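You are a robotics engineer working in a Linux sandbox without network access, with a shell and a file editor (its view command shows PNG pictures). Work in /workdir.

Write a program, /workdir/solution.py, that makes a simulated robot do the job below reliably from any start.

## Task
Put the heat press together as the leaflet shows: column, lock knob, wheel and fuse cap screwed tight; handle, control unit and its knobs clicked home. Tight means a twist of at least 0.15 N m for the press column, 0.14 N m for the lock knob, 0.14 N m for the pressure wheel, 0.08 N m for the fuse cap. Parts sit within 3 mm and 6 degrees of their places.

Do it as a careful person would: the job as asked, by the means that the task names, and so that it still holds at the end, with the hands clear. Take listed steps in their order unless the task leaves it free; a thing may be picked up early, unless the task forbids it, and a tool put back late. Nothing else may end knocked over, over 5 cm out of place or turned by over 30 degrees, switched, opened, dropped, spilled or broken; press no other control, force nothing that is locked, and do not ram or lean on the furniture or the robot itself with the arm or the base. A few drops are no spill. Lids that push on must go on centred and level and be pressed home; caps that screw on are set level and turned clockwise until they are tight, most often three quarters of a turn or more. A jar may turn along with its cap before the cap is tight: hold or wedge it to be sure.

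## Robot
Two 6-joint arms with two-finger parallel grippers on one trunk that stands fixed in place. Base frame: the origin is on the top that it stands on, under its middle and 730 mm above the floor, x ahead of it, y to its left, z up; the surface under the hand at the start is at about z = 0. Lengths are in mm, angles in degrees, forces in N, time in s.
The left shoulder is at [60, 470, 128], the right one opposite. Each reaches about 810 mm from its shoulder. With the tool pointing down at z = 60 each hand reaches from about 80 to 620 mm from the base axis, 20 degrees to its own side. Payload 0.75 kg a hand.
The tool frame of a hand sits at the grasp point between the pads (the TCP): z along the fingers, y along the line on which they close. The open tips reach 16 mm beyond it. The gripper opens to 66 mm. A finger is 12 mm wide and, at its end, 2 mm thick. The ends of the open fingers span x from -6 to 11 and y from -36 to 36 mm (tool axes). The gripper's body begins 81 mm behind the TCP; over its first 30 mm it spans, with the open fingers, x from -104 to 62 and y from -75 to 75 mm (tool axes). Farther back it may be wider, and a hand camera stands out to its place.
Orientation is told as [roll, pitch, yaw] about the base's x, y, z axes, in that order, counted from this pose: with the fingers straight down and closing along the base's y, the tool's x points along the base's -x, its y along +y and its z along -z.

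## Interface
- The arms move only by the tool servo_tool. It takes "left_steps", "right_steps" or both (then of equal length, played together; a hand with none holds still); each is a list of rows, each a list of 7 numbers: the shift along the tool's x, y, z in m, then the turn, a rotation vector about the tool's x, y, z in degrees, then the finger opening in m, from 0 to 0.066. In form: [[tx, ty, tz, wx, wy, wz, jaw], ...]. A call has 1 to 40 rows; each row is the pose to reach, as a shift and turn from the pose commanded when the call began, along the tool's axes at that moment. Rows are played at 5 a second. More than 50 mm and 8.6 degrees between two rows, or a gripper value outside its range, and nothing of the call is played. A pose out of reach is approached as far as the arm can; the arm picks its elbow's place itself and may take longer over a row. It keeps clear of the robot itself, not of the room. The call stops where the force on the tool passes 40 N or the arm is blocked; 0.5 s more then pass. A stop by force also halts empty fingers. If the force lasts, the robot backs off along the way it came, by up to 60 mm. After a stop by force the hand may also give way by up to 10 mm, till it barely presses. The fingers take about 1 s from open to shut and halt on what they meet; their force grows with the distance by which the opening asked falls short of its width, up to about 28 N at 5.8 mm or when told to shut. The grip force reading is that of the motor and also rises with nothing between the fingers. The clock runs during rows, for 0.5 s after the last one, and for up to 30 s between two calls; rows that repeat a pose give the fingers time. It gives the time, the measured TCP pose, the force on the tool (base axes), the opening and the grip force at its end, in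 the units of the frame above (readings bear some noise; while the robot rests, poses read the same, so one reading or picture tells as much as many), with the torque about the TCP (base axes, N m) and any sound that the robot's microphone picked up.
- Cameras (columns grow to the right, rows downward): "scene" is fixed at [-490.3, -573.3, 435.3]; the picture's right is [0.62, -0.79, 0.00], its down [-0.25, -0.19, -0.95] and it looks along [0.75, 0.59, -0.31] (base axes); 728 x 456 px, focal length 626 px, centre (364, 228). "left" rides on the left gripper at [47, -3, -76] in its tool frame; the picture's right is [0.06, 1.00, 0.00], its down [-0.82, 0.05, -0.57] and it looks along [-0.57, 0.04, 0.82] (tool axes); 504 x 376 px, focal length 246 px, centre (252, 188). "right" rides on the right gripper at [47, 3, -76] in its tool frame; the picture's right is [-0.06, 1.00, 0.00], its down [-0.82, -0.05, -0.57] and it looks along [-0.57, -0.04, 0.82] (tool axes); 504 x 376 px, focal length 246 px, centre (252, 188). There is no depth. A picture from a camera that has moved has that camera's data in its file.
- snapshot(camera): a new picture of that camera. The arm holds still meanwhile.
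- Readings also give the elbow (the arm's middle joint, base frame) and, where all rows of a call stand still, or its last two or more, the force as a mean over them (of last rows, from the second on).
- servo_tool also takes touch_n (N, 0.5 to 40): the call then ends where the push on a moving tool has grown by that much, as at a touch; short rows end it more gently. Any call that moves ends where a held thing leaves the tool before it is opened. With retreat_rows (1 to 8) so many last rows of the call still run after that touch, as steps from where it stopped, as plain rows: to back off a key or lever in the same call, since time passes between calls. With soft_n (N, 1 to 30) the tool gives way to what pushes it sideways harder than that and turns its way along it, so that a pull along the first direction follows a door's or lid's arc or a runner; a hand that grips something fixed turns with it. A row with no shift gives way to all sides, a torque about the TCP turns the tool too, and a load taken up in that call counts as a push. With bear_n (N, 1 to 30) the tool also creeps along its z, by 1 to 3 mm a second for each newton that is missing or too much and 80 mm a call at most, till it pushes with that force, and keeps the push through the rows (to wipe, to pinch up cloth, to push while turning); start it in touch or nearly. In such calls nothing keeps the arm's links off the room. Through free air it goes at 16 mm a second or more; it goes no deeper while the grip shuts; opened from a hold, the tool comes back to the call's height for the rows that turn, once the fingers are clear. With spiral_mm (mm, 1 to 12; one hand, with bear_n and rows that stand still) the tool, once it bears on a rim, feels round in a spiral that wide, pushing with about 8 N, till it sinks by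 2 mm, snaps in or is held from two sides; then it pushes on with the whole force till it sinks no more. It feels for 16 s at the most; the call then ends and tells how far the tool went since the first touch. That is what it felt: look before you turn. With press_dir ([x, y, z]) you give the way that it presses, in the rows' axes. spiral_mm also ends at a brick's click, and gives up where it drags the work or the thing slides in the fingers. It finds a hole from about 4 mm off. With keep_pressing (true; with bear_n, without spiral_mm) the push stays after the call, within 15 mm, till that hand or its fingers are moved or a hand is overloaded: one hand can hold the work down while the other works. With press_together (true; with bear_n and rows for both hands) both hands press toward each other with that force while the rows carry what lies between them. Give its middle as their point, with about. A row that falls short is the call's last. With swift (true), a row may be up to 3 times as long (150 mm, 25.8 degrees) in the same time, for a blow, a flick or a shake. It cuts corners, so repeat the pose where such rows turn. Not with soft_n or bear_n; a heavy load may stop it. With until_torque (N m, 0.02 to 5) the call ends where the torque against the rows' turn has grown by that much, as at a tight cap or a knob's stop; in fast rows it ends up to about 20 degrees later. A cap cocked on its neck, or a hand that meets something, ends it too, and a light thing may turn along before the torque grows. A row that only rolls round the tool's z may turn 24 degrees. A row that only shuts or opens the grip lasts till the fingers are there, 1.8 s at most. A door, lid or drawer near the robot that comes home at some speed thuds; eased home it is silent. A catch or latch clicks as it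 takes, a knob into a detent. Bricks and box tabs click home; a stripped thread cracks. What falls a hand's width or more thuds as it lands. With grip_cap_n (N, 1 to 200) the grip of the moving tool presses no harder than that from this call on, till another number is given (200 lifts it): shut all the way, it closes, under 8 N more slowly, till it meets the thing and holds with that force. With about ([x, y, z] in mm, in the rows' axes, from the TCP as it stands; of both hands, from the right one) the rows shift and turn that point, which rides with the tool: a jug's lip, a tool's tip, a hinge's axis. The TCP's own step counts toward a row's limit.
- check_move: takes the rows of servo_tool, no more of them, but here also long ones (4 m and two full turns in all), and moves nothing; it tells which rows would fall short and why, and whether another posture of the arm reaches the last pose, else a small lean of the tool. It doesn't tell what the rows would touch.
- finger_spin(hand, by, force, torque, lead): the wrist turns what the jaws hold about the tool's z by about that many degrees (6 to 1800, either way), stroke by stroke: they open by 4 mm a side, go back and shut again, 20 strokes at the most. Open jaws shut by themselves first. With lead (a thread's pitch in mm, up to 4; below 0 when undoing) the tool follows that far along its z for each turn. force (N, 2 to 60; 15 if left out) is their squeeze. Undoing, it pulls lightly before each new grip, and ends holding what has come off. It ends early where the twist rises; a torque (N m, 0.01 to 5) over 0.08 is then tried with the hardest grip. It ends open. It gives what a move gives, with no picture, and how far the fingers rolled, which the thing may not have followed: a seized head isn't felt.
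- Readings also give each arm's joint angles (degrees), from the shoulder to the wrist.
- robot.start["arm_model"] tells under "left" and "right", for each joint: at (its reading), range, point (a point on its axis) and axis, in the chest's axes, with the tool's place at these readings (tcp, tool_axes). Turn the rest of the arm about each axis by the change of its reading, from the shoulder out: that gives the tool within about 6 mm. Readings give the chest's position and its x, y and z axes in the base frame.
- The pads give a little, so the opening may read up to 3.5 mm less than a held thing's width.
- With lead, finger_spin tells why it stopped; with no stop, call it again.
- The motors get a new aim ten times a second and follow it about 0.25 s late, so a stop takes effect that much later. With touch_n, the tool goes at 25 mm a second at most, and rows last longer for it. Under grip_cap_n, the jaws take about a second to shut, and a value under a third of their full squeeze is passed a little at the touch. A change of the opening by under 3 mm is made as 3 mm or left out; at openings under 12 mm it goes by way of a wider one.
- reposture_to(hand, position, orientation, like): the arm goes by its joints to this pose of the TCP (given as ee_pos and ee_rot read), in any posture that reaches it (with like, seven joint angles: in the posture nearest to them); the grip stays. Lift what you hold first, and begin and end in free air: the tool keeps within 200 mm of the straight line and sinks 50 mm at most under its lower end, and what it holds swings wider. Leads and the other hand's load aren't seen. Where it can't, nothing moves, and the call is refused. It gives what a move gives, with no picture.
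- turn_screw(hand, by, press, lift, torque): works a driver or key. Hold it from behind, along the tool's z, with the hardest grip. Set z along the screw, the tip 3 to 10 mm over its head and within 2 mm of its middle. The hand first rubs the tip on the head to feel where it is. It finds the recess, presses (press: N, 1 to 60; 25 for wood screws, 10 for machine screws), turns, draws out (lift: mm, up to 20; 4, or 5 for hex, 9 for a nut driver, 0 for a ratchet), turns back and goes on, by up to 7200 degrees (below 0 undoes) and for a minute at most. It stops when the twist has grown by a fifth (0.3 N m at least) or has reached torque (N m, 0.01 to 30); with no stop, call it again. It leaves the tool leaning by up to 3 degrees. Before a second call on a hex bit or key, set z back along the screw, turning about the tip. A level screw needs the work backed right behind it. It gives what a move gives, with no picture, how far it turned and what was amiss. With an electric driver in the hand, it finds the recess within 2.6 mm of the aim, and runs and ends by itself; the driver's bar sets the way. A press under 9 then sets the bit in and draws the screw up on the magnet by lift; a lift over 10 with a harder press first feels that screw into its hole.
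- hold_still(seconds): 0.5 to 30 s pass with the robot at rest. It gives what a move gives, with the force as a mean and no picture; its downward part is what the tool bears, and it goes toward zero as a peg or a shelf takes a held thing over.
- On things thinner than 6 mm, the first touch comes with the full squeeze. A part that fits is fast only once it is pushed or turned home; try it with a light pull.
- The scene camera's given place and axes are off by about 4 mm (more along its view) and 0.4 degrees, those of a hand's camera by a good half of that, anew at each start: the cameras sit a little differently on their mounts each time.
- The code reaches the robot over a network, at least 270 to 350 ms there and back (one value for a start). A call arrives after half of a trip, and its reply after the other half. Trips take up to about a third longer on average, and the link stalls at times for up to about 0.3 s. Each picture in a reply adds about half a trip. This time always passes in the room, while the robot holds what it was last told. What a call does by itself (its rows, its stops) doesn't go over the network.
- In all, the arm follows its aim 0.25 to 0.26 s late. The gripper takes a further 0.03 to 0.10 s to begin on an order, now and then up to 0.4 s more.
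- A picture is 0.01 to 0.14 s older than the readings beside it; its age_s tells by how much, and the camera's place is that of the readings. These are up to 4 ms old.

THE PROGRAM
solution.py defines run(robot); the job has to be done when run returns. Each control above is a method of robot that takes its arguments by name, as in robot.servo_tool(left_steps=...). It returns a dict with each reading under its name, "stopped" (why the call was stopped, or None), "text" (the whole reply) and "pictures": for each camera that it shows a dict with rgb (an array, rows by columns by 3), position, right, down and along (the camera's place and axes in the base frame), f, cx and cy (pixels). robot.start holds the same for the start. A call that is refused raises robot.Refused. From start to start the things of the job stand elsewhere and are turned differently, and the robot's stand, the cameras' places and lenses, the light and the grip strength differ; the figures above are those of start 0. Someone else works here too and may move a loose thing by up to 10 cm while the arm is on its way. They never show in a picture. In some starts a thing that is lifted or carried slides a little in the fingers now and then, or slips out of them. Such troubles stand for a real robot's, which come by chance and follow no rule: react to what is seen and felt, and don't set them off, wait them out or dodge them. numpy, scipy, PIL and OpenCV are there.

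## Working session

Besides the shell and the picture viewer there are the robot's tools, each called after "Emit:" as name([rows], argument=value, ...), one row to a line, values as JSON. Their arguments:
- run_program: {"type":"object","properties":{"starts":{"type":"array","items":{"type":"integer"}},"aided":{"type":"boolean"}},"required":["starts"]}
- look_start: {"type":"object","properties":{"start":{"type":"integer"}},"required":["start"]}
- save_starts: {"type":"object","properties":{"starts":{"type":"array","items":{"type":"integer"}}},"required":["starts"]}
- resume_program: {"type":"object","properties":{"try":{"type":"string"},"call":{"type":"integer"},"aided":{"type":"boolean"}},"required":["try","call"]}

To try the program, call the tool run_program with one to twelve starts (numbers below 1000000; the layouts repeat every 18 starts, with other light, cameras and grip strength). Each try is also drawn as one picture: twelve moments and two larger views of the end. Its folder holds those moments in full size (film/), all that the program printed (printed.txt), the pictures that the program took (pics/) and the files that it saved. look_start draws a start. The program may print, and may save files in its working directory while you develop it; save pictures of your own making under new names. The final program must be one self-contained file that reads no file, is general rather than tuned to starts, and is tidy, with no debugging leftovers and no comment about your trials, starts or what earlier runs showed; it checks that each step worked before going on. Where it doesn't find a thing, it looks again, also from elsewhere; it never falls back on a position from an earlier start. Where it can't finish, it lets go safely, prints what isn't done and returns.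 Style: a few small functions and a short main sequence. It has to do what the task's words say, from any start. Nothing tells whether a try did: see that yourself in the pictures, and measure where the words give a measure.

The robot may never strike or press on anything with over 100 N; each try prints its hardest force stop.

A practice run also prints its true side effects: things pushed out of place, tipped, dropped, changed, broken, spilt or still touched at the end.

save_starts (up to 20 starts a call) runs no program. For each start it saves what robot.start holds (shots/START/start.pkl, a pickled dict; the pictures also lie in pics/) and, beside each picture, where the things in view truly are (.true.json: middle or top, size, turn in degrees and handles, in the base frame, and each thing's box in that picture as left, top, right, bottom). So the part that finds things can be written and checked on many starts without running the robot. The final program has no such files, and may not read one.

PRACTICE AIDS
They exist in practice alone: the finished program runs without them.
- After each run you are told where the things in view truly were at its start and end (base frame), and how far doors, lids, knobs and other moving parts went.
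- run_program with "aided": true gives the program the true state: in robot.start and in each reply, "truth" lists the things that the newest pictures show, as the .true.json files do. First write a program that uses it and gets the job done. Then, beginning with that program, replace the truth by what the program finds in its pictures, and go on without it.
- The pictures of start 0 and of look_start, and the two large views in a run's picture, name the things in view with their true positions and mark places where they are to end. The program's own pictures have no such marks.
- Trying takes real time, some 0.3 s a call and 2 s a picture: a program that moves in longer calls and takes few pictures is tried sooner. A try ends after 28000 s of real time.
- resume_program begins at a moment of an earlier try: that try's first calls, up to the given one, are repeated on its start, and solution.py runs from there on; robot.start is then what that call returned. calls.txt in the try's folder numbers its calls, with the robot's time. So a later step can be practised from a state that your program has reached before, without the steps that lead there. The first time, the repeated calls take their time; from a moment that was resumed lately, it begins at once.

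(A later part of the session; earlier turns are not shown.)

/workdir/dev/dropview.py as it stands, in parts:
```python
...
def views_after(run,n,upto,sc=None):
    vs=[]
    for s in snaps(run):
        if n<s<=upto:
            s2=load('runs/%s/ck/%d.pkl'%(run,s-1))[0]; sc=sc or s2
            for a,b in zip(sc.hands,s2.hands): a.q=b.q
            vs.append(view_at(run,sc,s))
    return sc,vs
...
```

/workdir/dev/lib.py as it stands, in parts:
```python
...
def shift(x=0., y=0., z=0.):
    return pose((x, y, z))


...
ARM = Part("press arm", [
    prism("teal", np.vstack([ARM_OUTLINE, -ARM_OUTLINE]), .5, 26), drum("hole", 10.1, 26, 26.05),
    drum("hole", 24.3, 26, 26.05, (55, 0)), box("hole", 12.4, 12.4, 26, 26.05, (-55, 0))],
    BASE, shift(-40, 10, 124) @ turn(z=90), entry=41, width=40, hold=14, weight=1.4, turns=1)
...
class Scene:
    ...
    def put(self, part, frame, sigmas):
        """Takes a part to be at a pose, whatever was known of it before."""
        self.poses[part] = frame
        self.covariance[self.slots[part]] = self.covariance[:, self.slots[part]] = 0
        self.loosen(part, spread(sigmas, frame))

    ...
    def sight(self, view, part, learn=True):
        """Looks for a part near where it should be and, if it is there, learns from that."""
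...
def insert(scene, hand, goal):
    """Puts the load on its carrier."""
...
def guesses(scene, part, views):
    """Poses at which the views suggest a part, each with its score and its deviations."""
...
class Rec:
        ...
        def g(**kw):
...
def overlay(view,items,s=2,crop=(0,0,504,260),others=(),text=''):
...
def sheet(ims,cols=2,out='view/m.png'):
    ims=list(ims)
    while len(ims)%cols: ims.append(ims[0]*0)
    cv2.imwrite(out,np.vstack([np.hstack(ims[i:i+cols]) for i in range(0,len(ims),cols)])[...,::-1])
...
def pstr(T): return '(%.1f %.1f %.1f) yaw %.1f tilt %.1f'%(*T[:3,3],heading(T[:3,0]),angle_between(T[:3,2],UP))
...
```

```bash
cd /workdir; cat src/h_work.py
```

```text
# ---------------------------------------------------------------- taking and leaving parts

def sight_load(scene, hand, view):
    """Measures how the held part sits in the fingers, where it may have slid down or swung."""
    part, others, grasp = hand.load, scene.placed(), pose(-PAD_POINT) @ hand.grasp
    lever = np.array([to_twist(inverse(grasp) @ from_twist(step) @ grasp) for step in np.eye(6)]).T

    def attempt(play=.2, drop=0., swung=0.):
        guess = shift(z=-drop) @ view.tool @ pose(PAD_POINT) @ turn(y=swung) @ grasp
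        doubt = lever @ spread((play, .5, .75 * play, .7, 4 if swung else 1.5, .5)) @ lever.T
        return fit(view, part.shape, guess, doubt + spread((0, 0, drop / 10, 0, 0, 0), guess), others)

    def merit(moved):       # a picture shows height poorly, so a change of it needs strong evidence
        change = abs((moved.pose - view.tool @ hand.grasp)[2, 3])
        return moved.good * (moved.quality - .1 - min(.04 * change, .3))

    if not hand.grips(part, hand.grasp):
        raise Trouble(f"the {part.name} is not between the fingers")
    if part is PAD:     # the grip squashes its outline
        return
    result, moved = attempt(), [attempt(1.2), attempt(drop=2.5), attempt(drop=5)]
    if part.size.max() > 60 and result.quality < .75:
        moved += [attempt(drop=drop) for drop in np.arange(10, part.top[2] - part.hold + 8, 5)]
        moved += [attempt(swung=angle) for angle in (-9, 9)]
    if merit(best := max(moved, key=merit)) > max(result.quality, 0):
        P("   SLID", result.quality, best.quality)  #D
        result = best
    seen(scene, view, part, view.tool @ hand.grasp, result, "load")  #D
    if result.good:
        hand.grasp = inverse(view.tool) @ result.pose


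def take_hold(scene, part, plan):
    """Closes the fingers on a part, after a last look at where it is. Gives its pose in the tool."""
    hand, to_tool = plan.hand, inverse(scene.poses[part]) @ plan.source @ inverse(plan.grasp)
    hand.jaw = part.opening(plan.grasp)
    travel(scene, hand, shift(z=headroom(part, plan.source)) @ scene.poses[part] @ to_tool)
    if not scene.sight(hand.look(), part).good:
        raise Trouble(f"the {part.name} is not where it was")
    tool = scene.poses[part] @ to_tool
    hand.hover(shift(z=headroom(part, plan.source) - 14) @ tool, 0, PAD_POINT, 1.2)
    if hand.line(shift(z=3) @ tool, pace=3) or (hand.tool - tool)[2, 3] > 8:
        hand.shunned.append(hand.q)
        raise Trouble(f"the fingers do not get down round the {part.name}")
    hand.settle(apply(tool, PAD_POINT), PAD_POINT, .8)
    hand.dip((hand.tool - tool)[2, 3])
    scene.sight(hand.look(), part)
    P("   at grasp", to_twist(inverse(scene.poses[part] @ to_tool) @ hand.tool))  #D
    hand.set_jaw(0, grip_cap_n=part.squeeze)
    P("   width", hand.width)  #D
    if not hand.grips(part, plan.grasp):
        raise Trouble(f"the fingers missed the {part.name}")
    miss = to_twist(inverse(hand.tool @ pose(PAD_POINT)) @ scene.poses[part] @ to_tool @ pose(PAD_POINT))
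    centred = from_twist(miss * (1, 0, 1, 0, 1, 0))     # the fingers square the part between them
    return pose(PAD_POINT) @ centred @ pose(-PAD_POINT) @ plan.grasp


def pick(scene, part, plan):
    hand = plan.hand
    hand.grasp, hand.load = take_hold(scene, part, plan), part
    if part in scene.in_stand:
        scene.fixtures.append((part.stand, scene.poses[part]))
        scene.in_stand.remove(part)
    hand.source = hand.tool @ hand.grasp
    del scene.poses[part]
    hand.line(shift(z=30) @ hand.tool, pace=8)
    sight_load(scene, hand, hand.look())


def lower(scene, hand, goal, start, end, seek=False):
    """Lowers the load from a height above a pose to another, and tells at which height it stuck."""
    part = hand.load
    reach = .3 * part.size[0] * part.long
    ends, mouth = [(-reach, 0, 0), (reach, 0, 0)], ARM_HOLE * (part is ARM)

    def height():
        if part.long:       # a long part swings in the fingers if one of its ends catches
            sight_load(scene, hand, hand.look())
        return (apply(hand.tool @ hand.grasp, [*ends, mouth]) - apply(goal, [*ends, mouth]))[:, 2].max()

    hand.hover(shift(z=start) @ goal @ inverse(hand.grasp), 6, apply(hand.grasp, mouth), .7 if seek else .35)
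    slack = 2.2 if part is ARM else 3
    wanted = max(start - 2 * slack, end)
    hand.dip((apply(hand.tool @ hand.grasp, mouth) - apply(goal, mouth))[2] - (start + 1 if seek else wanted))
    if seek:
        hand.seek()
    reached = height()
    P("   dipped to %.1f/%.1f" % (reached, wanted), apply(hand.tool @ hand.grasp, mouth) - apply(goal, mouth))  #D
    while reached < wanted + slack and wanted > end and not hand.clicked:
        wanted, slack = max(min(wanted, reached + 3) - 8, end), 5
        hand.line(shift(z=wanted) @ goal @ inverse(hand.grasp), pace=3)
        reached = height()
    return reached


def feel_in(scene, hand, from_seat, level, end):
    """Lowers the load past a level at which it may catch, feeling round the sighted place."""
    part, bottom = hand.load, max(end, 0)
    deep_enough = bottom + np.clip(.4 * (level - bottom), 1.6, 8)
    for attempt in range(6):
        view = hand.look()
        sight_load(scene, hand, view)
        for guide in part.bearers[::-1]:
            scene.sight(view, guide)
        aside = pose(rotation(90 * attempt * UP)[0] * 2 * (attempt > 1))
        level = min(lower(scene, hand, aside @ scene.seat(part) @ from_seat, level, end, attempt > 0), level + 2)
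        P("   peck", attempt, "stuck at %.1f" % level, (hand.tool @ hand.grasp - scene.seat(part))[:3, 3], hand.force)  #D
        if level < deep_enough or hand.clicked:
            return
        hand.dip(-6)
    raise Trouble(f"the {part.name} does not go into its place")


def gauge(scene, hand, goal, level):
    """Stands the load beside its hole for a moment, to feel how far it reaches below the fingers."""
    felt = lower(scene, hand, shift(*10 * hand.tool[:2, 1]) @ goal, level, -4)
    P("   gauged", felt - level)  #D
    hand.grasp = inverse(hand.tool) @ shift(z=level - felt) @ hand.tool @ hand.grasp
    hand.dip(-6)


def insert(scene, hand, goal):
    """Puts the load on its carrier."""
    part, level = hand.load, hand.load.entry - hand.load.rest
    from_seat = inverse(scene.seat(part)) @ goal
    for angle in (60, -60) if part in (PLATEN, UNIT) else ():       # held square, these hide the base
        askance = shift(z=level + 50) @ goal @ turn(z=angle) @ inverse(hand.grasp)
        if stance_cost(hand, Relief(scene), askance, hand_points(hand.width), 0) < GRAZING:
            travel(scene, hand, askance)
            scene.sight(hand.look(), BASE)
    travel(scene, hand, shift(z=level + 18) @ scene.seat(part) @ from_seat @ inverse(hand.grasp))
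    if part is COLUMN:      # it sinks so little into its hole
        gauge(scene, hand, goal, level)
    if part is ARM:
        feel_in(scene, hand, from_seat, level, COLUMN_SHOULDER + 6)
    feel_in(scene, hand, from_seat, COLUMN_SHOULDER if part is ARM else level, -4)


def set_down(scene, hand, goal):
    """Lowers the load onto a level place, or back into its stand."""
    depth = sum(block.upper[0, 2] for block in hand.load.stand) * (goal is hand.source)
    travel(scene, hand, shift(z=depth + 25) @ goal @ inverse(hand.grasp))
    sight_load(scene, hand, hand.look())
    if lower(scene, hand, goal, depth, -4) > 6 and depth:
        lower(scene, hand, goal, depth, -4, seek=True)


def let_go(scene, hand, part):
    """Opens the fingers and takes them up clear of the part."""
    if hand.load:
        scene.put(part, hand.tool @ hand.grasp, (1, 1, 1.5, 1, 1, .1 if part.turns > 4 else 1))
    hand.load = None
    hand.set_jaw(hand.width + 11)
    hand.line(shift(z=headroom(part, scene.poses[part])) @ hand.tool, pace=15)


# ---------------------------------------------------------------- fastening

def press_home(scene, part):
    """Presses on top of a part with the closed fingertips till it clicks or goes no deeper."""
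    hand, tool = plan_press(scene, part)
    P("   press", hand.side, "lean %.0f" % angle_between(tool[:3, 2], -UP))  #D
    hand.jaw, hand.clicks, from_seat = 3 * (part is FUSE), 0, inverse(scene.seat(part)) @ tool
    travel(scene, hand, shift(z=part.rest + 25) @ tool)
    scene.sight(hand.look(), part.carrier)
    tool = scene.seat(part) @ from_seat
    for most in (32, 10) if part is FUSE else (32,):     # a light second touch shows that the tips didn't slip off
        hand.hover(shift(z=part.rest + 5) @ tool, 0, FINGERTIP, .6)
        hand.push(FINGERTIP, apply(tool, FINGERTIP) - (1 if part is FUSE else 4) * UP, most)
    P("   home", hand.clicked, (hand.tool - tool)[2, 3])  #D
    home = hand.clicked or (hand.tool - tool)[2, 3] < 2.5
    hand.line(shift(z=25) @ hand.tool)
    if not home:
        hand.shunned.append(hand.q)
        raise Trouble(f"the {part.name} does not go home")
    scene.poses[part][2, 3] = scene.seat(part)[2, 3]
    scene.fast.add(part)


def resistance(twists):
    """The last twists that were read, less the wrist's own friction."""
    return np.array(twists[-4:]) - np.clip(np.median(twists), .03, .08)


def screw_tight(scene, part):
    """Turns a part clockwise, stroke by stroke, till the fingers slip on it."""
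    hand, grasp, headings = plan_strokes(scene, part)
    P("   strokes", hand.side, angle_between(grasp[:3, 2], -UP).round(), len(headings) * 7)  #D

    def tool(angle):
        return pose(scene.poses[part][:3, 3]) @ turn(z=angle) @ inverse(grasp)

    def turn_to(angles, bear):
        hand.follow([hand.posture(tool(angle)) for angle in angles], rest=1, bear=bear)

    hand.jaw, hand.clicks, twists = part.opening(grasp), 0, [0.]
    travel(scene, hand, shift(z=headroom(part, scene.poses[part])) @ tool(headings[0]))
    hand.hover(tool(headings[0]), 8, PAD_POINT, .8)
    for _ in range(int((part.rest / part.pitch + 3) * 360 / np.ptp(headings)) + 1):
        hand.settle(apply(tool(headings[0]), PAD_POINT), PAD_POINT, .6)
        if abs(above := (hand.tool - tool(headings[0]))[2, 3]) > 1:
            hand.dip(above)
        hand.set_jaw(0, grip_cap_n=part.squeeze)
        if not hand.grips(part, grasp):
            raise Trouble(f"the fingers missed the {part.name}")
        ahead = headings[1:]
        while ahead:
            count = 1 if resistance(twists)[-2:].max() > .09 else 6
            angles, ahead = ahead[:count], ahead[count:]
            scene.poses[part][2, 3] -= np.clip(scene.miss(part)[2], 0, part.pitch * 7 * len(angles) / 360)
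            turn_to(angles, 7 if part.carrier.pressed else 3)
            twists.append(-hand.torque @ hand.tool[:3, 2])
            twisting(hand, not ahead)  #D
            if (resistance(twists) > .09).sum() > 2 and resistance(twists).max() > part.twist + .02:
                twisting(hand, True)  #D
                scene.fast.add(part)
                let_go(scene, hand, part)
                if hand.clicks < 0:
                    press_home(scene, part.carrier)
                return
        hand.set_jaw(part.opening(grasp))
        turn_to(headings[-2::-1], 0)
    raise Trouble(f"the {part.name} does not get tight")


def square_head(scene):
    """Swings the arm and the head back over the platen, by the wheel, as often as they are off."""
    for _ in range(4):
        inspect(scene, HEAD, ARM, WHEEL, BASE)
        miss = scene.miss(HEAD)
        P("   head miss", miss)  #D
        if norm(miss[:2]) < 1.5 and abs(miss[5]) < 2.5:
            return
        plan = best_of(sum(stances(scene, Relief(scene, but=WHEEL), WHEEL, scene.poses[WHEEL]), []))
        hand, seat = plan.hand, scene.seat(HEAD)
        if plan.cost > BLOCKED:
            break
        take_hold(scene, WHEEL, plan)
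        tool = seat @ turn(z=-miss[5]) @ shift(*-miss[:2]) @ inverse(seat) @ hand.tool
        hand.line(tool, pace=1.5)
        hand.settle(apply(tool, PAD_POINT), PAD_POINT, .5)
        let_go(scene, hand, WHEEL)
        scene.disturb()
    raise Trouble("the heater head does not come square over the platen")
```

```bash
cd /workdir; cat src/d_fit.py; cat dev/off.py; cat dev/e18.py
```

```text
# ---------------------------------------------------------------- fitting outlines to pictures

def channel_sum(values):
    return values[..., 0] + values[..., 1] + values[..., 2]


def tint(rgb):
    """Log brightness and two hues, which shade hardly changes."""
    rgb = np.asarray(rgb, np.float32)
    total = np.maximum(channel_sum(rgb), 0) + 40
    return np.stack([.35 * np.log(total), 2 * (rgb[..., 0] - rgb[..., 1]) / total,
                     2 * (rgb[..., 2] - rgb[..., 1]) / total], -1)


TINTS = tint(list(COLOURS.values()))


def white_balanced(rgb):
    """The picture with its greys made neutral and about as bright as the table."""
    pixels = rgb[::3, ::3].reshape(-1, 3).astype(float)
    low, high = pixels.min(1), pixels.max(1)
    greys = pixels[(low > 70) & (high < 250) & (low > .68 * high)]
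    if len(greys) < 50:
        return rgb.astype(np.float32)
    cast = np.median(greys / greys.mean(1, keepdims=True), 0)
    return (rgb / cast / np.clip(np.percentile(greys, 60) / 195, .75, 1.2)).astype(np.float32)


class View:
    """A hand camera's picture with the posture in which it was taken."""

    def __init__(self, hand, picture):
        self.hand, self.q, self.opening = hand, hand.q, hand.width
        self.image = white_balanced(picture["rgb"])
        self.focal, self.centre = picture["f"], np.array([picture["cx"], picture["cy"]]) - .5
        self.hidden = self.finger_mask()

    @property
    def tool(self):
        return self.hand.frames(self.q)[-1]

    @property
    def camera(self):
        return self.tool @ self.hand.mount

    def pixels(self, points):
        return self.centre + self.focal * points[..., :2] / np.maximum(points[..., 2:], 1)

    def rays(self, pixels):
        return unit(np.c_[(pixels - self.centre) / self.focal, np.ones(len(pixels))])

    def shows(self, pixels):
        size = np.array(self.hidden.shape[::-1])
        u, v = np.clip(pixels.round(), 0, size - 1).astype(int).T
        return (pixels > 3).all(1) & (pixels < size - 4).all(1) & (self.hidden[v, u] == 0)

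    def finger_mask(self):
        blade = [(-.3, 0, 14.3), (9.7, 0, 14.3), (9.7, 1.5, 14.3), (20.5, 26, -40),
                 (-26, 7, -58), (-26, 60, -58), (20, 40, -55)]
        knuckle = [(19, 12, -29), (21, 17, -33), (22, 30, -33), (22, 50, -35), (10, 8, -55),
                   (20, 50, -55)]
        mask = np.zeros(self.image.shape[:2], np.uint8)
        for corners, side in product((blade, knuckle), (1, -1)):
            corners = np.add(corners, (0, self.opening / 2, 0)) * (1, side, 1)
            outline = self.pixels(apply(inverse(self.hand.mount), corners))
            cv2.fillConvexPoly(mask, cv2.convexHull(outline.round().astype(np.int32)), 1)
        return cv2.dilate(mask, np.ones((7, 7), np.uint8))


def cast_rays(scene, rays):
    """Distance and colour of what each ray meets first; the scene is in the camera's frame."""
    depth, colour = np.full(len(rays), np.inf), np.zeros(len(rays), int)
    for shape, frame in scene:
        eye, along = inverse(frame)[:3, 3], rays @ frame[:3, :3]
        for solid in shape:
            offset = solid.centre - eye
            near = np.flatnonzero(offset @ offset - (along @ offset) ** 2 < solid.radius ** 2)
            slope = along[near] @ solid.normals.T + 1e-12
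            cut = (solid.offsets - solid.normals @ eye) / slope
            entry = np.where(slope < 0, cut, -np.inf).max(1)
            hit = (entry < np.where(slope > 0, cut, np.inf).min(1)) & (entry > 0) \
                & (entry < depth[near])
            depth[near[hit]], colour[near[hit]] = entry[hit], list(COLOURS).index(solid.colour)
    return depth, colour


@dataclass
class Outline:
    """Points on a shape's visible edges, their normals in the picture and the step in tint there."""
    points: np.ndarray
    pixels: np.ndarray
    normals: np.ndarray
    steps: np.ndarray
    border: np.ndarray


def visible_outline(view, shape, frame, others, gap=3):
    edges = np.vstack([solid.edges for solid in shape])
    to_eye = inverse(frame)[:3, 3] - (edges[:, :3] + edges[:, 3:6]) / 2
    first, second = ((edges[:, k:k + 3] * to_eye).sum(1) > 0 for k in (6, 9))
    drawn = (first != second) | (first & second & (edges[:, 12] > 0))
    span = edges[:, 3:6] - edges[:, :3]
    length = norm(np.cross(span, to_eye), axis=1) / (to_eye ** 2).sum(1) * view.focal / gap * drawn
    ends = np.cumsum(length)
    marks = np.arange(.5, ends[-1])
    edge = np.searchsorted(ends, marks)
    points = edges[edge, 3:6] - ((ends[edge] - marks) / length[edge])[:, None] * span[edge]
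    seen = apply(frame, points)
    keep = (seen[:, 2] > 15) & view.shows(view.pixels(seen))
    points, seen, edge = points[keep], seen[keep], edge[keep]
    pixels = view.pixels(seen)
    normals = unit(view.pixels(apply(frame, points + 1e-3 * span[edge])) - pixels)[:, ::-1] * (1, -1)
    rays = view.rays(np.vstack([pixels, pixels - .7 * normals, pixels + .7 * normals]))
    depth, colour = (a.reshape(3, -1) for a in cast_rays([(shape, frame), *others], rays))
    keep = depth[0] > norm(seen, axis=1) - .6
    return Outline(points[keep], pixels[keep], normals[keep],
                   np.nan_to_num(TINTS[colour[2]] - TINTS[colour[1]])[keep], (colour[1] != colour[2])[keep])


def edge_scores(outline, change):
    """From 0 to 1, how well changes of tint (points x places x 3) match the outline's edges."""
    size = norm(outline.steps, axis=1)[:, None]
    coloured = (change * outline.steps[:, None]).sum(2) / (size ** 2 + 1e-6)
    plain = np.where(outline.border, .7, .35)[:, None] * np.tanh(norm(change, axis=2) / .08)
    return np.where(size > .15, np.tanh(2.5 * np.maximum(coloured, 0)), plain)


def sample(image, pixels):
    return cv2.remap(image, pixels.astype(np.float32), None, cv2.INTER_LINEAR,
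                     borderMode=cv2.BORDER_REPLICATE)


def best_slide(view, outline, reach):
    """The shift in the picture that lays the outline best on the edges there."""
    stride = max(reach / 16, 1)
    steps = np.arange(-reach, reach + .1, stride)
    slides = np.stack(np.meshgrid(steps, steps), -1).reshape(-1, 2)
    tints = tint(cv2.GaussianBlur(view.image, (0, 0), .7))
    places, across = outline.pixels[:, None] + slides, outline.normals[:, None] * (.7 + .6 * stride)
    scores = edge_scores(outline, sample(tints, places + across) - sample(tints, places - across))
    scores = np.where(sample(view.hidden, places) > 0, .2, scores).mean(0)
    return slides[np.argmax(scores * (1 - .15 * (slides ** 2).sum(1) / reach ** 2))]


def nearest_edges(view, outline, reach):
    """For each outline point the best edge across it: its distance in pixels and its score."""
    steps = np.arange(-reach - 1.5, reach + 1.6, .5)
    places = outline.pixels[:, None] + outline.normals[:, None] * steps[:, None]
    along = outline.normals[:, None, ::-1] * (1, -1)
    profile = sum(sample(view.image, places + k * along) for k in (-1, 0, 1)) / 3
    profile = cv2.GaussianBlur(profile, (5, 1), 1)
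    contrast, tints = norm(profile[:, 4:] - profile[:, :-4], axis=2), tint(profile)
    before, here, after = contrast[:, :-2], contrast[:, 1:-1], contrast[:, 2:]
    scores = edge_scores(outline, tints[:, 6:] - tints[:, :-6])
    scores *= (here >= before) & (here > after) & (sample(view.hidden, places)[:, 3:-3] == 0)
    peaks = steps[3:-3] + .25 * (before - after) / np.minimum(before - 2 * here + after, -1e-6)
    best = np.arange(len(scores)), np.argmax(scores * np.exp(-.4 * (steps[3:-3] / reach) ** 2), 1)
    return np.clip(peaks[best], -reach - 1, reach + 1), scores[best]


def pixel_jacobian(view, frame, points, directions):
    """How far the points move in the picture along the directions with a twist of the frame."""
    seen = apply(frame, points)
    slope = np.c_[directions, -(directions * seen[:, :2]).sum(1) / seen[:, 2]]
    slope = (slope * view.focal / seen[:, 2:]) @ frame[:3, :3]
    return np.c_[slope, np.cross(points, slope) * RAD]


@dataclass
class Fit:
    """A fitted pose, what the picture tells about its twist, and the share of edges found."""
    pose: np.ndarray
    information: np.ndarray
    quality: float = 0.
    count: int = 0

    @property
    def good(self):
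        return self.quality > .5 and self.quality * self.count > 8


def snap_to_edges(view, shape, guess, covariance, others, reaches):
    """Moves a shape from the guess, as far as the covariance allows, onto edges ever nearer."""
    to_camera = inverse(view.camera)
    others = [(other, to_camera @ frame) for other, frame in others]
    start, prior, twist = to_camera @ guess, np.linalg.inv(covariance), np.zeros(6)
    for reach in reaches:
        frame = start @ from_twist(twist)
        outline = visible_outline(view, shape, frame, others)
        if len(outline.points) < 8:
            return Fit(guess, np.zeros((6, 6)))
        jacobian = pixel_jacobian(view, frame, outline.points, outline.normals)
        doubt = 1.5 + 2.5 * np.sqrt(((jacobian @ covariance) * jacobian).sum(1).mean())
        if reach is None:
            slide = best_slide(view, outline, min(doubt, 45))
            gaps, scores, reach = outline.normals @ slide, np.ones(len(jacobian)), 100
        else:
            reach = min(reach, np.ceil(doubt))
            gaps, scores = nearest_edges(view, outline, reach)
        step = np.zeros(6)
        for scale in np.maximum(reach * np.array([.6, .4, .25, .2]), .45):
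            weights = scores ** 2 / (1 + ((gaps - jacobian @ step) / scale) ** 2) / min(scale, 1) / 2
            information = jacobian.T @ (jacobian * weights[:, None])
            step = np.linalg.solve(information + prior, jacobian.T @ (weights * gaps) - prior @ twist)
        twist = to_twist(from_twist(twist) @ from_twist(step))
    found = ((np.abs(gaps - jacobian @ step) < 1) & (scores > .25))[outline.border]
    surprise = max(twist @ prior @ twist - 6, 0) / 150
    return Fit(guess @ from_twist(twist), information, found.sum() / (len(found) + 1) - surprise, len(found))


def fit(view, shape, guess, covariance, others=()):
    """Fits a shape by a wide search and, unless that is convincing, also by a narrow one."""
    wide = snap_to_edges(view, shape, guess, covariance, others, (None, 8, 5, 3, 2, 1.5))
    if wide.quality > .85 or not wide.count:
        return wide
    narrow = snap_to_edges(view, shape, guess, covariance, others, (3, 2, 2, 1.5))
    return max(wide, narrow, key=lambda each: each.quality)


import sys; sys.path.insert(0,'/workdir/dev')
import lib,json,glob,re,os
from lib import *
lib.P=print; lib.seen=lambda *a:None; lib.judged=lambda *a:None
def ck(run,name):
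    for l in open('/workdir/runs/%s/out.txt'%run):
        if l.startswith('== CHECKPOINT '+name): n=int(l.split()[-1]); return load('/workdir/runs/%s/ck/%d.pkl'%(run,n))[0],n
    return None,None
def snaps(run): return [int(l.split()[0]) for l in open('/workdir/runs/%s/calls.txt'%run) if 'snapshot' in l]
def view_at(run,scene,call,width=66):
    f=sorted(glob.glob('/workdir/runs/%s/pics/*.json'%run),key=lambda f:int(f.split('/')[-1].split('_')[0]))[snaps(run).index(call)+3]; pic=json.load(open(f)); pic['rgb']=cv2.imread(f[:-4]+'png')[...,::-1]
    h=scene.hands['right' in f.split('/')[-1]]; h.width=width
    v=View(h,pic)
    if run<'037' and OLDQ: v.q=joint_angles(h.side,picture_pose(pic)@inverse(h.given_mount))
    return v
OLDQ=[1]
def calls(run,what): return sorted({int(l.split()[0]) for l in open('/workdir/runs/%s/out.txt'%run) if re.match(r' \d+ '+what,l)})
def runs(*p): return sorted(os.path.basename(d) for a in p for d in glob.glob('/workdir/runs/%s*'%a))
Hand.allows=lambda s,tools,jaw: (ORACLE.append(1),max(crowding(apply(t,hand_points(jaw))) for t in tools)<26)[1]
ORACLE=[]

# dev experiment: lets chosen parts fall once, to practise the recovery
_start=int(_os.getcwd().split('start')[-1]); _rng=np.random.default_rng(_start)
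_drop=[{COLUMN,FUSE,CAP},{ROD,FUSE,TIME_KNOB},{COLUMN,ROD,HEAT_KNOB,UNIT},{TUBE,PLATEN,HEAD,SPRING,LOCK,GRIP,FUSE}][_start%4]
_pick=pick
def pick(scene,part,plan):
    _pick(scene,part,plan)
    if part in _drop:
        _drop.remove(part); h=plan.hand; d=unit((scene.poses[BASE]-h.tool)[:2,3])
        h.line(shift(*d*_rng.uniform(0,30),_rng.uniform(10,40))@h.tool,pace=20)
        h.jaw=66; h.line(shift(*d*40,20)@h.tool,pace=20); h.set_jaw(0)
        raise Trouble('INJECTED DROP '+part.name)
```

```bash
cd /workdir; for f in $(grep -l 'left the tool' runs/*/out.txt); do awk -v f=$f '/^#####/{p=$0} /left the tool/{print f, p, "|", $0}' $f | cut -c1-170; done
```

```text
runs/014_start6/out.txt  |    [143 servo_tool t=245.3] stopped in row 3 (left hand): the held thing left the tool; the commanded pose is now the measured one
runs/027_start6/out.txt  |    [1127 servo_tool t=2362.0] stopped in row 5 (left hand): the held thing left the tool; the commanded pose is now the measured one
runs/031_start14/out.txt ##### heater head left cost 29 lean 10 True |    [331 servo_tool t=769.0] stopped in row 6 (left hand): the held thing left the tool; the command
runs/032_start32/out.txt ##### handle rod right cost 37 lean 20 True |    [962 servo_tool t=2188.5] stopped in row 8 (right hand): the held thing left the tool; the comma
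runs/034_start35/out.txt ##### control unit left cost 24 lean 10 True |    [1066 servo_tool t=2459.1] heard: thud / stopped in row 20 (left hand): the held thing left the
runs/036_start37/out.txt ##### fuse right cost 51 lean 30 True |    [1012 servo_tool t=2158.0] stopped in row 4 (right hand): the held thing left the tool; the commanded 
runs/037_start50/out.txt ##### press arm left cost 14 lean 0 True |    [421 servo_tool t=931.3] stopped in row 8 (left hand): the held thing left the tool; the commanded 
runs/037_start53/out.txt ##### pressure wheel right cost 55 lean 30 True |    [493 servo_tool t=1076.8] stopped in row 14 (right hand): the held thing left the tool; the 
runs/041_start43/out.txt ##### control unit right cost 24 lean 0 True |    [981 servo_tool t=2249.0] heard: thud / stopped in row 13 (right hand): the held thing left the
runs/044_start70/out.txt ##### silicone pad left cost 8 lean 0 True |    [289 servo_tool t=730.2] stopped in row 9 (left hand): the held thing left the tool; the commande
runs/045_start38/out.txt ##### control unit right cost 81 lean 30 True |    [407 servo_tool t=739.4] stopped in row 7 (right hand): the held thing left the tool; the comm
runs/046_start57/out.txt ##### press arm left cost 17 lean 0 True |    [432 servo_tool t=963.2] stopped in row 6 (left hand): the held thing left the tool; the commanded 
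```

```bash
cd /workdir; cat dev/drops.py dev/dropbench.py dev/dropview.py; sed -n 1,200p dev/hooks.py | cut -c1-220
```

```text
import sys; sys.path.insert(0,'/workdir/dev')
from off import *
def drops(*p):
    for run in runs(*p):
        L=open('runs/%s/out.txt'%run).read().split('\n')
        for i,l in enumerate(L):
            if 'INJECTED DROP' in l:
                part=next(p for p in PARTS if l.endswith(p.name))
                yield run,part,int(l.split()[2]),[m for m in L[i:] if ' locate %s:'%part.name in m]
def truth_at(run,n):
    while not os.path.exists('runs/%s/ck/%d.pkl'%(run,n)): n-=1
    sc,tr,_=load('runs/%s/ck/%d.pkl'%(run,n)); lib._robot[0]=type('R',(),dict(truth=tr,n=n)); B=truepose(BASE); B[2,3]=0
    return sc,tr,sc.poses[BASE]@inverse(B)
if __name__=='__main__':
  for run,part,n,ls in drops(*sys.argv[1:]):
    sc,tr,G=truth_at(run,int(ls[min(1,len(ls)-1)].split()[0]) if int(ls[min(1,len(ls)-1)].split()[0])<n+40 else int(ls[0].split()[0])+3); t=tr[part.name]
    print(run[-2:],part.name,n,'TRUE',apply(G,t['centre']).round(),'tilt',t['tilt'],'|',ls[0].split(':')[1][:100])
import sys; sys.path.insert(0,'/workdir/dev')
from dropview import *
J=[]; lib.judged=lambda part,s=None,f=None,q=None: s is not None and J.append((q*s,s,q,f))
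names=sys.argv[2:]
for run,part,n,ls in drops(sys.argv[1]):
    if part.name.split()[-1] not in names: continue
    sc,vs,c,t=case(run,part,n,ls); J.clear(); sc.fallen={part}; ok=locate(sc,part,vs); T=sc.poses.get(part)
    print(run[-2:],part.name[-6:],'tilt',t['tilt'],'ERR %.0f tilt %.0f'%(norm(apply(T,part.top/2)-c),angle_between(T[:3,2],UP)) if ok else 'UNSEEN',
      ' | '.join('s%.2f q%.2f d%.0f t%.0f'%(s,q,norm(apply(T,part.top/2)-c),angle_between(T[:3,2],UP)) for m,s,q,T in sorted(J,key=lambda j:-j[0])[:3]+[min(J,key=lambda j:norm(apply(j[3],part.top/2)-c))]),flush=True)
import sys; sys.path.insert(0,'/workdir/dev')
from drops import *
def views_after(run,n,upto,sc=None):
    vs=[]
    for s in snaps(run):
        if n<s<=upto:
            s2=load('runs/%s/ck/%d.pkl'%(run,s-1))[0]; sc=sc or s2
            for a,b in zip(sc.hands,s2.hands): a.q=b.q
            vs.append(view_at(run,sc,s))
    return sc,vs
def case(run,part,n,ls):
    m=int(ls[0].split()[0]); _,tr,G=truth_at(run,m+3); t=tr[part.name]; sc,vs=views_after(run,n,m)
    sc.fixtures=[(next((p.stand for p in PARTS if p.stand and np.array_equal(p.stand[0].corners,s[0].corners)),s),f) for s,f in sc.fixtures]
    B=truepose(BASE); return sc,vs,np.array(t['centre'])+(sc.poses[BASE]-B)[:3,3]*(1,1,0),t
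if __name__=='__main__':
  ims=[]
  for run,part,n,ls in drops('045'):
    if part not in (COLUMN,ROD,FUSE,SPRING,LOCK,HEAT_KNOB): continue
    sc,vs,c,t=case(run,part,n,ls)
    v=max(vs,key=lambda v:v.shows(v.pixels(apply(inverse(v.camera),c+lattice((-15,15),(-15,15),[0])))).sum()); p=apply(inverse(v.camera),c); u=v.pixels(p); h=max(part.size.max()*.7,30)*v.focal/p[2]
    im=cv2.warpAffine(np.clip(v.image,0,255).astype(np.uint8),np.array([[110/h,0,110-u[0]*110/h],[0,110/h,110-u[1]*110/h]]),(220,220),flags=cv2.INTER_CUBIC)
    cv2.putText(im,run[-2:]+' '+part.name,(2,10),0,.4,(255,0,0)); ims.append((PARTS.index(part),im))
  sheet([i for _,i in sorted(ims,key=lambda x:x[0])],7)
# ======== dev hooks (not part of the final program)
import pickle as _pk, time as _time, os as _os
np.set_printoptions(suppress=True,linewidth=220,precision=2)
_out=None
def P(*a):
    global _out
    if _out is None: _out=open('out.txt','w')
    print(*a,file=_out,flush=True)
_scene=[]
class Rec:
    def __init__(s,r): s._r=r; s.start=r.start; s.Refused=r.Refused; s.n=0; s.log=[('start',{},r.start)]; s.truth={t['name']:t for t in r.start.get('truth') or []}
    def __getattr__(s,k):
        f=getattr(s._r,k)
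        def g(**kw):
            s.n+=1
            if k=='snapshot' and _scene: _os.makedirs('ck',exist_ok=True); save((_scene[0],s.truth,s.n-1),'ck/%d.pkl'%(s.n-1))
            try: d=f(**kw)
            except s.Refused as e: P('   REFUSED',s.n,k,str(e)[:300]); raise
            s.truth.update({t['name']:t for t in d.get('truth') or []})
            x=[l for l in d['text'].split('\n') if not l.startswith(('right_','left_','chest','left joints','right joints','truth','time_s','taken','stops so far'))]
            if x and k!='check_move': P('   [%d %s t=%s]'%(s.n,k,d.get('time_s')),' / '.join(x)[:400])
            return d
        return g
    def __reduce__(s): return (dict,())
    def dump(s): _pk.dump(s.log,open('rec.pkl','wb'))
def tpose(robot,name):
    t=robot.truth[name]; return shift(t['centre'][0],t['centre'][1],t['foot_top_z'][0])@turn(z=t['yaw'])
def tstr(robot,name):
    t=robot.truth.get(name); return t and '%s %s yaw %s tilt %s z %s'%(name,t['centre'],t['yaw'],t['tilt'],t['foot_top_z'])
def overlay(view,items,s=2,crop=(0,0,504,260),others=(),text=''):
    im=view.image*(1-.5*(cv2.morphologyEx(view.hidden,cv2.MORPH_GRADIENT,np.ones((2,2)))[...,None]*np.array([-4,1,1])))
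    im=cv2.resize(np.clip(im,0,255).astype(np.uint8),None,fx=s,fy=s,interpolation=cv2.INTER_CUBIC); C=inverse(view.camera)
    for i,(shape,T) in enumerate(items):
        o=visible_outline(view,shape,C@T,[(a,C@b) for a,b in list(others)+items[:i]+items[i+1:]])
        if len(o.points)<2: continue
        g,sc=nearest_edges(view,o,1.5)
        for uv,a,b in zip(o.pixels,g,sc): cv2.circle(im,tuple(np.round(((uv+.5)*s-.5)*8).astype(int).tolist()),6,(0,255,0) if b>.25 and abs(a)<1 else (255,0,255),-1,cv2.LINE_AA,3)
    im=im[int(crop[1]*s):int(crop[3]*s),int(crop[0]*s):int(crop[2]*s)].copy()
    if text: cv2.rectangle(im,(0,0),(7*len(text),13),(0,0,0),-1); cv2.putText(im,text,(1,10),0,.38,(255,255,0))
    return im
def sheet(ims,cols=2,out='view/m.png'):
    ims=list(ims)
    while len(ims)%cols: ims.append(ims[0]*0)
    cv2.imwrite(out,np.vstack([np.hstack(ims[i:i+cols]) for i in range(0,len(ims),cols)])[...,::-1])
def _vget(s): d=dict(s.__dict__); d['image']=np.clip(d['image']*.85+.5,0,255).astype(np.uint8); return d
def _vset(s,d): s.__dict__.update(d); s.image=d['image'].astype(np.float32)/np.float32(.85)
View.__getstate__=_vget; View.__setstate__=_vset
class _Pk(_pk.Pickler):
    def persistent_id(s,o): return o.__name__ if isinstance(o,type) and globals().get(o.__name__) is o and o.__module__==View.__module__ else None
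class _Un(_pk.Unpickler):
    def persistent_load(s,n): return globals()[n]
def save(o,f): _Pk(open(f,'wb')).dump(o)
def load(f): return _Un(open(f,'rb')).load()

_T={'base':'heat press base'}; _shots=[]; _robot=[None]
def truepose(part):
    t=_robot[0].truth.get(_T.get(part.name,part.name))
    if t is None: return None
    if t['tilt']>60: return pose(t['centre'])@turn(y=90)@pose(-part.top/2)
    return shift(t['centre'][0],t['centre'][1],sum(t['foot_top_z'])/2-t['size'][2]/2)@turn(z=t['yaw']+(90 if part in(ARM,UNIT) else 0))
def pstr(T): return '(%.1f %.1f %.1f) yaw %.1f tilt %.1f'%(*T[:3,3],heading(T[:3,0]),angle_between(T[:3,2],UP))
def seen(scene,view,part,guess,result,what='see'):
    r=_robot[0]; t=r.truth.get(_T.get(part.name,part.name)); T=scene.poses.get(part,result.pose)
    tr=' err %s tilt %s/%.1f'%(np.round(apply(T,(0,0,t['size'][2]/2))-t['centre'],1),t['tilt'],angle_between(T[:3,2],UP)) if t else ''
    P(' %d %s %s q%.2f n%d d%s%s'%(r.n,what,part.name,result.quality,result.count,np.round(to_twist(inverse(guess)@result.pose),1),tr))
    _os.makedirs('o',exist_ok=True)
    cv2.imwrite('o/%04d_%s_%s.jpg'%(r.n,what,part.name.split()[-1]),overlay(view,[(scene.shape(part),result.pose)],1.5,(0,0,504,300),text='%d %s %s %.2f'%(r.n,what,part.name,result.quality))[...,::-1])
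def _pid(s,o):
    if isinstance(o,Part): return 'part:'+o.name+'2'*(o is TRAYS[1])
    return o.__name__ if isinstance(o,type) and globals().get(o.__name__) is o and o.__module__==View.__module__ else None
_Pk.persistent_id=_pid
_Un.persistent_load=lambda s,n: TRAYS[1] if n=='part:tray2' else next(p for p in PARTS if p.name==n[5:]) if n.startswith('part:') else globals()[n]
def checkpoint(scene,tag):
    r=_robot[0]; P('== CHECKPOINT',tag,'call',r.n); _os.makedirs('ck',exist_ok=True); save((scene,r.truth,r.n),'ck/%d.pkl'%r.n)
def begin(robot,resume=None):
    robot=_robot[0]=Rec(robot)
    if not resume: _scene[:]=[Scene(robot)]; return robot,_scene[0]
    scene,robot.truth,robot.n=load('/workdir/runs/%s/ck/%d.pkl'%resume)
    for h in scene.hands: h.robot=robot; h.__dict__.setdefault('clicks',0)
    _scene.append(scene); return robot,scene

def played(h,rows):
    with open('plays.txt','a') as f: print(_robot[0].n,SIGN[h.side],PARTS.index(h.load) if h.load else 0,*np.round(np.r_[rows[max(len(rows)-5,0)],rows[-1],h.q,h.force,h.torque],3),file=f)
_ms=[]
def settling(miss,k,tol):
    if k==0: _ms.clear()
    _ms.append('%.1f'%norm(miss))
    if norm(miss)<tol and k>0 or k==7: P('   settle',*_ms)
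_tw=[]
def twisting(h,end):
    _tw.append('%.2f/%.1f'%(-h.torque@h.tool[:3,2],abs(h.command[5]-h.q[5])))
    if end: P('   %d twist'%_robot[0].n,*_tw,'w',h.width); _tw.clear()
def tmiss(part):
    a,b=truepose(part),truepose(part.carrier)
    return '' if a is None or b is None else 'TRUE miss %s'%(a-b@part.seat)[:3,3].round(1)
_jd=[]
def judged(part,score=None,frame=None,quality=None):
    if score is not None: return _jd.append((quality*score,score,quality,frame))
    P(' %d locate %s:'%(_robot[0].n,part.name),' | '.join('%.2f s%.2f q%.2f (%.0f %.0f) %s%.0f'%(m,s,q,*apply(T,part.top/2)[:2],'U' if T[2,2]>.5 else 'L',heading(T[:3,0] if T[2,2]>.5 else T[:3,2])) for m,s,q,T in sorted(
def surveyed(views): save((views[:12],views[12:],_robot[0].truth),'survey.pkl')
```

```bash
cd /workdir; cat > /tmp/t57.py <<'E'
import sys,time; sys.path.insert(0,'/workdir/dev')
from dropview import *
run='046_start57'
ims=[]
for n,m in ((433,440),(466,471),(578,585)):
    sc,vs=views_after(run,n,m); sc.poses.pop(ARM,None)
    gs=sorted(guesses(sc,ARM,vs),key=lambda g:-g[0])[:2]
    print([ (s[0].colour,f[:3,3].round()) for s,f in sc.fixtures if s[0].colour=='wood'])
    for s,f,sig in gs:
      for z in (0,7,14,21):
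       for sg in ((4,4,4,8,8,4),):
        t0=time.time(); sc.put(ARM,shift(z=z)@f,sg); r=[sc.sight(v,ARM,learn=False) for v in vs]
        print(m,'%.2f'%s,z,' | '.join('q%.2f %s'%(x.quality,pstr(x.pose)) for x in r),'%.1fs'%(time.time()-t0))
    ims+=[overlay(v,[],1,(0,0,504,300)) for v in vs]
sheet(ims,2)
E
python3 /tmp/t57.py
```

```text
[('wood', array([462., 353.,   5.]))]
440 0.63 0 q0.84 (470.8 416.0 15.9) yaw 76.7 tilt 3.0 | q0.87 (470.3 416.4 16.7) yaw 76.9 tilt 3.1 0.1s
440 0.63 7 q0.90 (470.3 416.5 14.6) yaw 77.1 tilt 3.1 | q0.92 (470.3 416.4 16.8) yaw 76.8 tilt 3.2 0.1s
440 0.63 14 q0.41 (470.5 416.1 15.9) yaw 78.7 tilt 4.7 | q0.92 (470.2 416.3 16.9) yaw 76.8 tilt 3.3 0.1s
440 0.63 21 q0.40 (469.7 419.6 23.4) yaw 81.5 tilt 8.0 | q0.89 (470.1 416.3 17.0) yaw 76.7 tilt 3.3 0.1s
440 0.63 0 q0.51 (474.8 418.0 6.0) yaw -99.1 tilt 7.1 | q0.64 (470.4 416.4 16.7) yaw -103.2 tilt 3.2 0.2s
440 0.63 7 q0.34 (472.0 416.6 14.6) yaw -97.5 tilt 3.0 | q0.68 (470.3 416.4 16.9) yaw -103.2 tilt 3.3 0.1s
440 0.63 14 q0.34 (471.1 416.2 15.7) yaw -97.7 tilt 3.1 | q0.68 (470.2 416.4 17.0) yaw -103.3 tilt 3.3 0.2s
440 0.63 21 q0.29 (470.6 418.2 18.5) yaw -95.9 tilt 3.0 | q0.66 (470.1 416.4 17.1) yaw -103.3 tilt 3.4 0.2s
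[('wood', array([462., 353.,   5.]))]
471 0.79 0 q0.91 (469.2 416.9 16.3) yaw 76.7 tilt 3.2 | q0.91 (469.9 417.0 16.6) yaw 76.8 tilt 3.8 0.1s
471 0.79 7 q0.94 (469.2 416.9 16.3) yaw 76.7 tilt 3.3 | q0.95 (470.0 417.0 16.7) yaw 76.8 tilt 3.7 0.1s
471 0.79 14 q0.95 (469.2 416.9 16.4) yaw 76.7 tilt 3.3 | q0.95 (470.1 417.1 16.9) yaw 76.8 tilt 3.7 0.1s
471 0.79 21 q0.93 (469.1 416.9 16.5) yaw 76.7 tilt 3.3 | q0.93 (470.3 417.1 17.1) yaw 76.7 tilt 3.8 0.1s
471 0.79 0 q0.53 (476.0 418.7 7.5) yaw -100.7 tilt 8.7 | q0.67 (469.5 416.9 16.2) yaw -103.3 tilt 3.4 0.2s
471 0.79 7 q0.67 (476.4 418.5 9.5) yaw -103.3 tilt 11.7 | q0.69 (469.6 417.0 16.5) yaw -103.3 tilt 3.3 0.2s
471 0.79 14 q0.73 (469.2 416.9 16.3) yaw -103.3 tilt 3.3 | q0.70 (469.8 417.2 17.0) yaw -103.3 tilt 3.3 0.1s
471 0.79 21 q0.70 (469.2 416.9 16.4) yaw -103.3 tilt 3.4 | q0.69 (469.9 417.4 17.4) yaw -103.3 tilt 3.1 0.2s
[('wood', array([462., 353.,   5.]))]
585 0.83 0 q0.94 (467.0 417.9 15.0) yaw 76.7 tilt 3.2 | q0.87 (468.0 417.8 15.2) yaw 76.8 tilt 3.9 0.1s
585 0.83 7 q0.94 (466.9 417.9 15.1) yaw 76.7 tilt 3.2 | q0.88 (468.1 417.9 15.4) yaw 76.7 tilt 3.9 0.1s
585 0.83 14 q0.94 (466.9 417.9 15.2) yaw 76.7 tilt 3.3 | q0.88 (468.1 417.9 15.6) yaw 76.7 tilt 3.8 0.1s
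585 0.83 21 q0.93 (466.9 417.9 15.3) yaw 76.7 tilt 3.3 | q0.86 (468.2 418.0 15.8) yaw 76.7 tilt 3.8 0.1s
585 0.83 0 q0.70 (473.8 419.5 8.2) yaw -103.2 tilt 11.0 | q0.69 (467.6 417.7 14.9) yaw -103.3 tilt 3.5 0.1s
585 0.83 7 q0.72 (467.0 417.9 15.0) yaw -103.3 tilt 3.3 | q0.68 (467.7 417.9 15.3) yaw -103.3 tilt 3.5 0.2s
585 0.83 14 q0.72 (466.9 417.9 15.1) yaw -103.3 tilt 3.3 | q0.71 (468.0 418.0 15.7) yaw -103.3 tilt 3.5 0.2s
585 0.83 21 q0.71 (466.9 417.9 15.3) yaw -103.3 tilt 3.4 | q0.68 (468.3 418.2 16.2) yaw -103.3 tilt 3.5 0.2s
```

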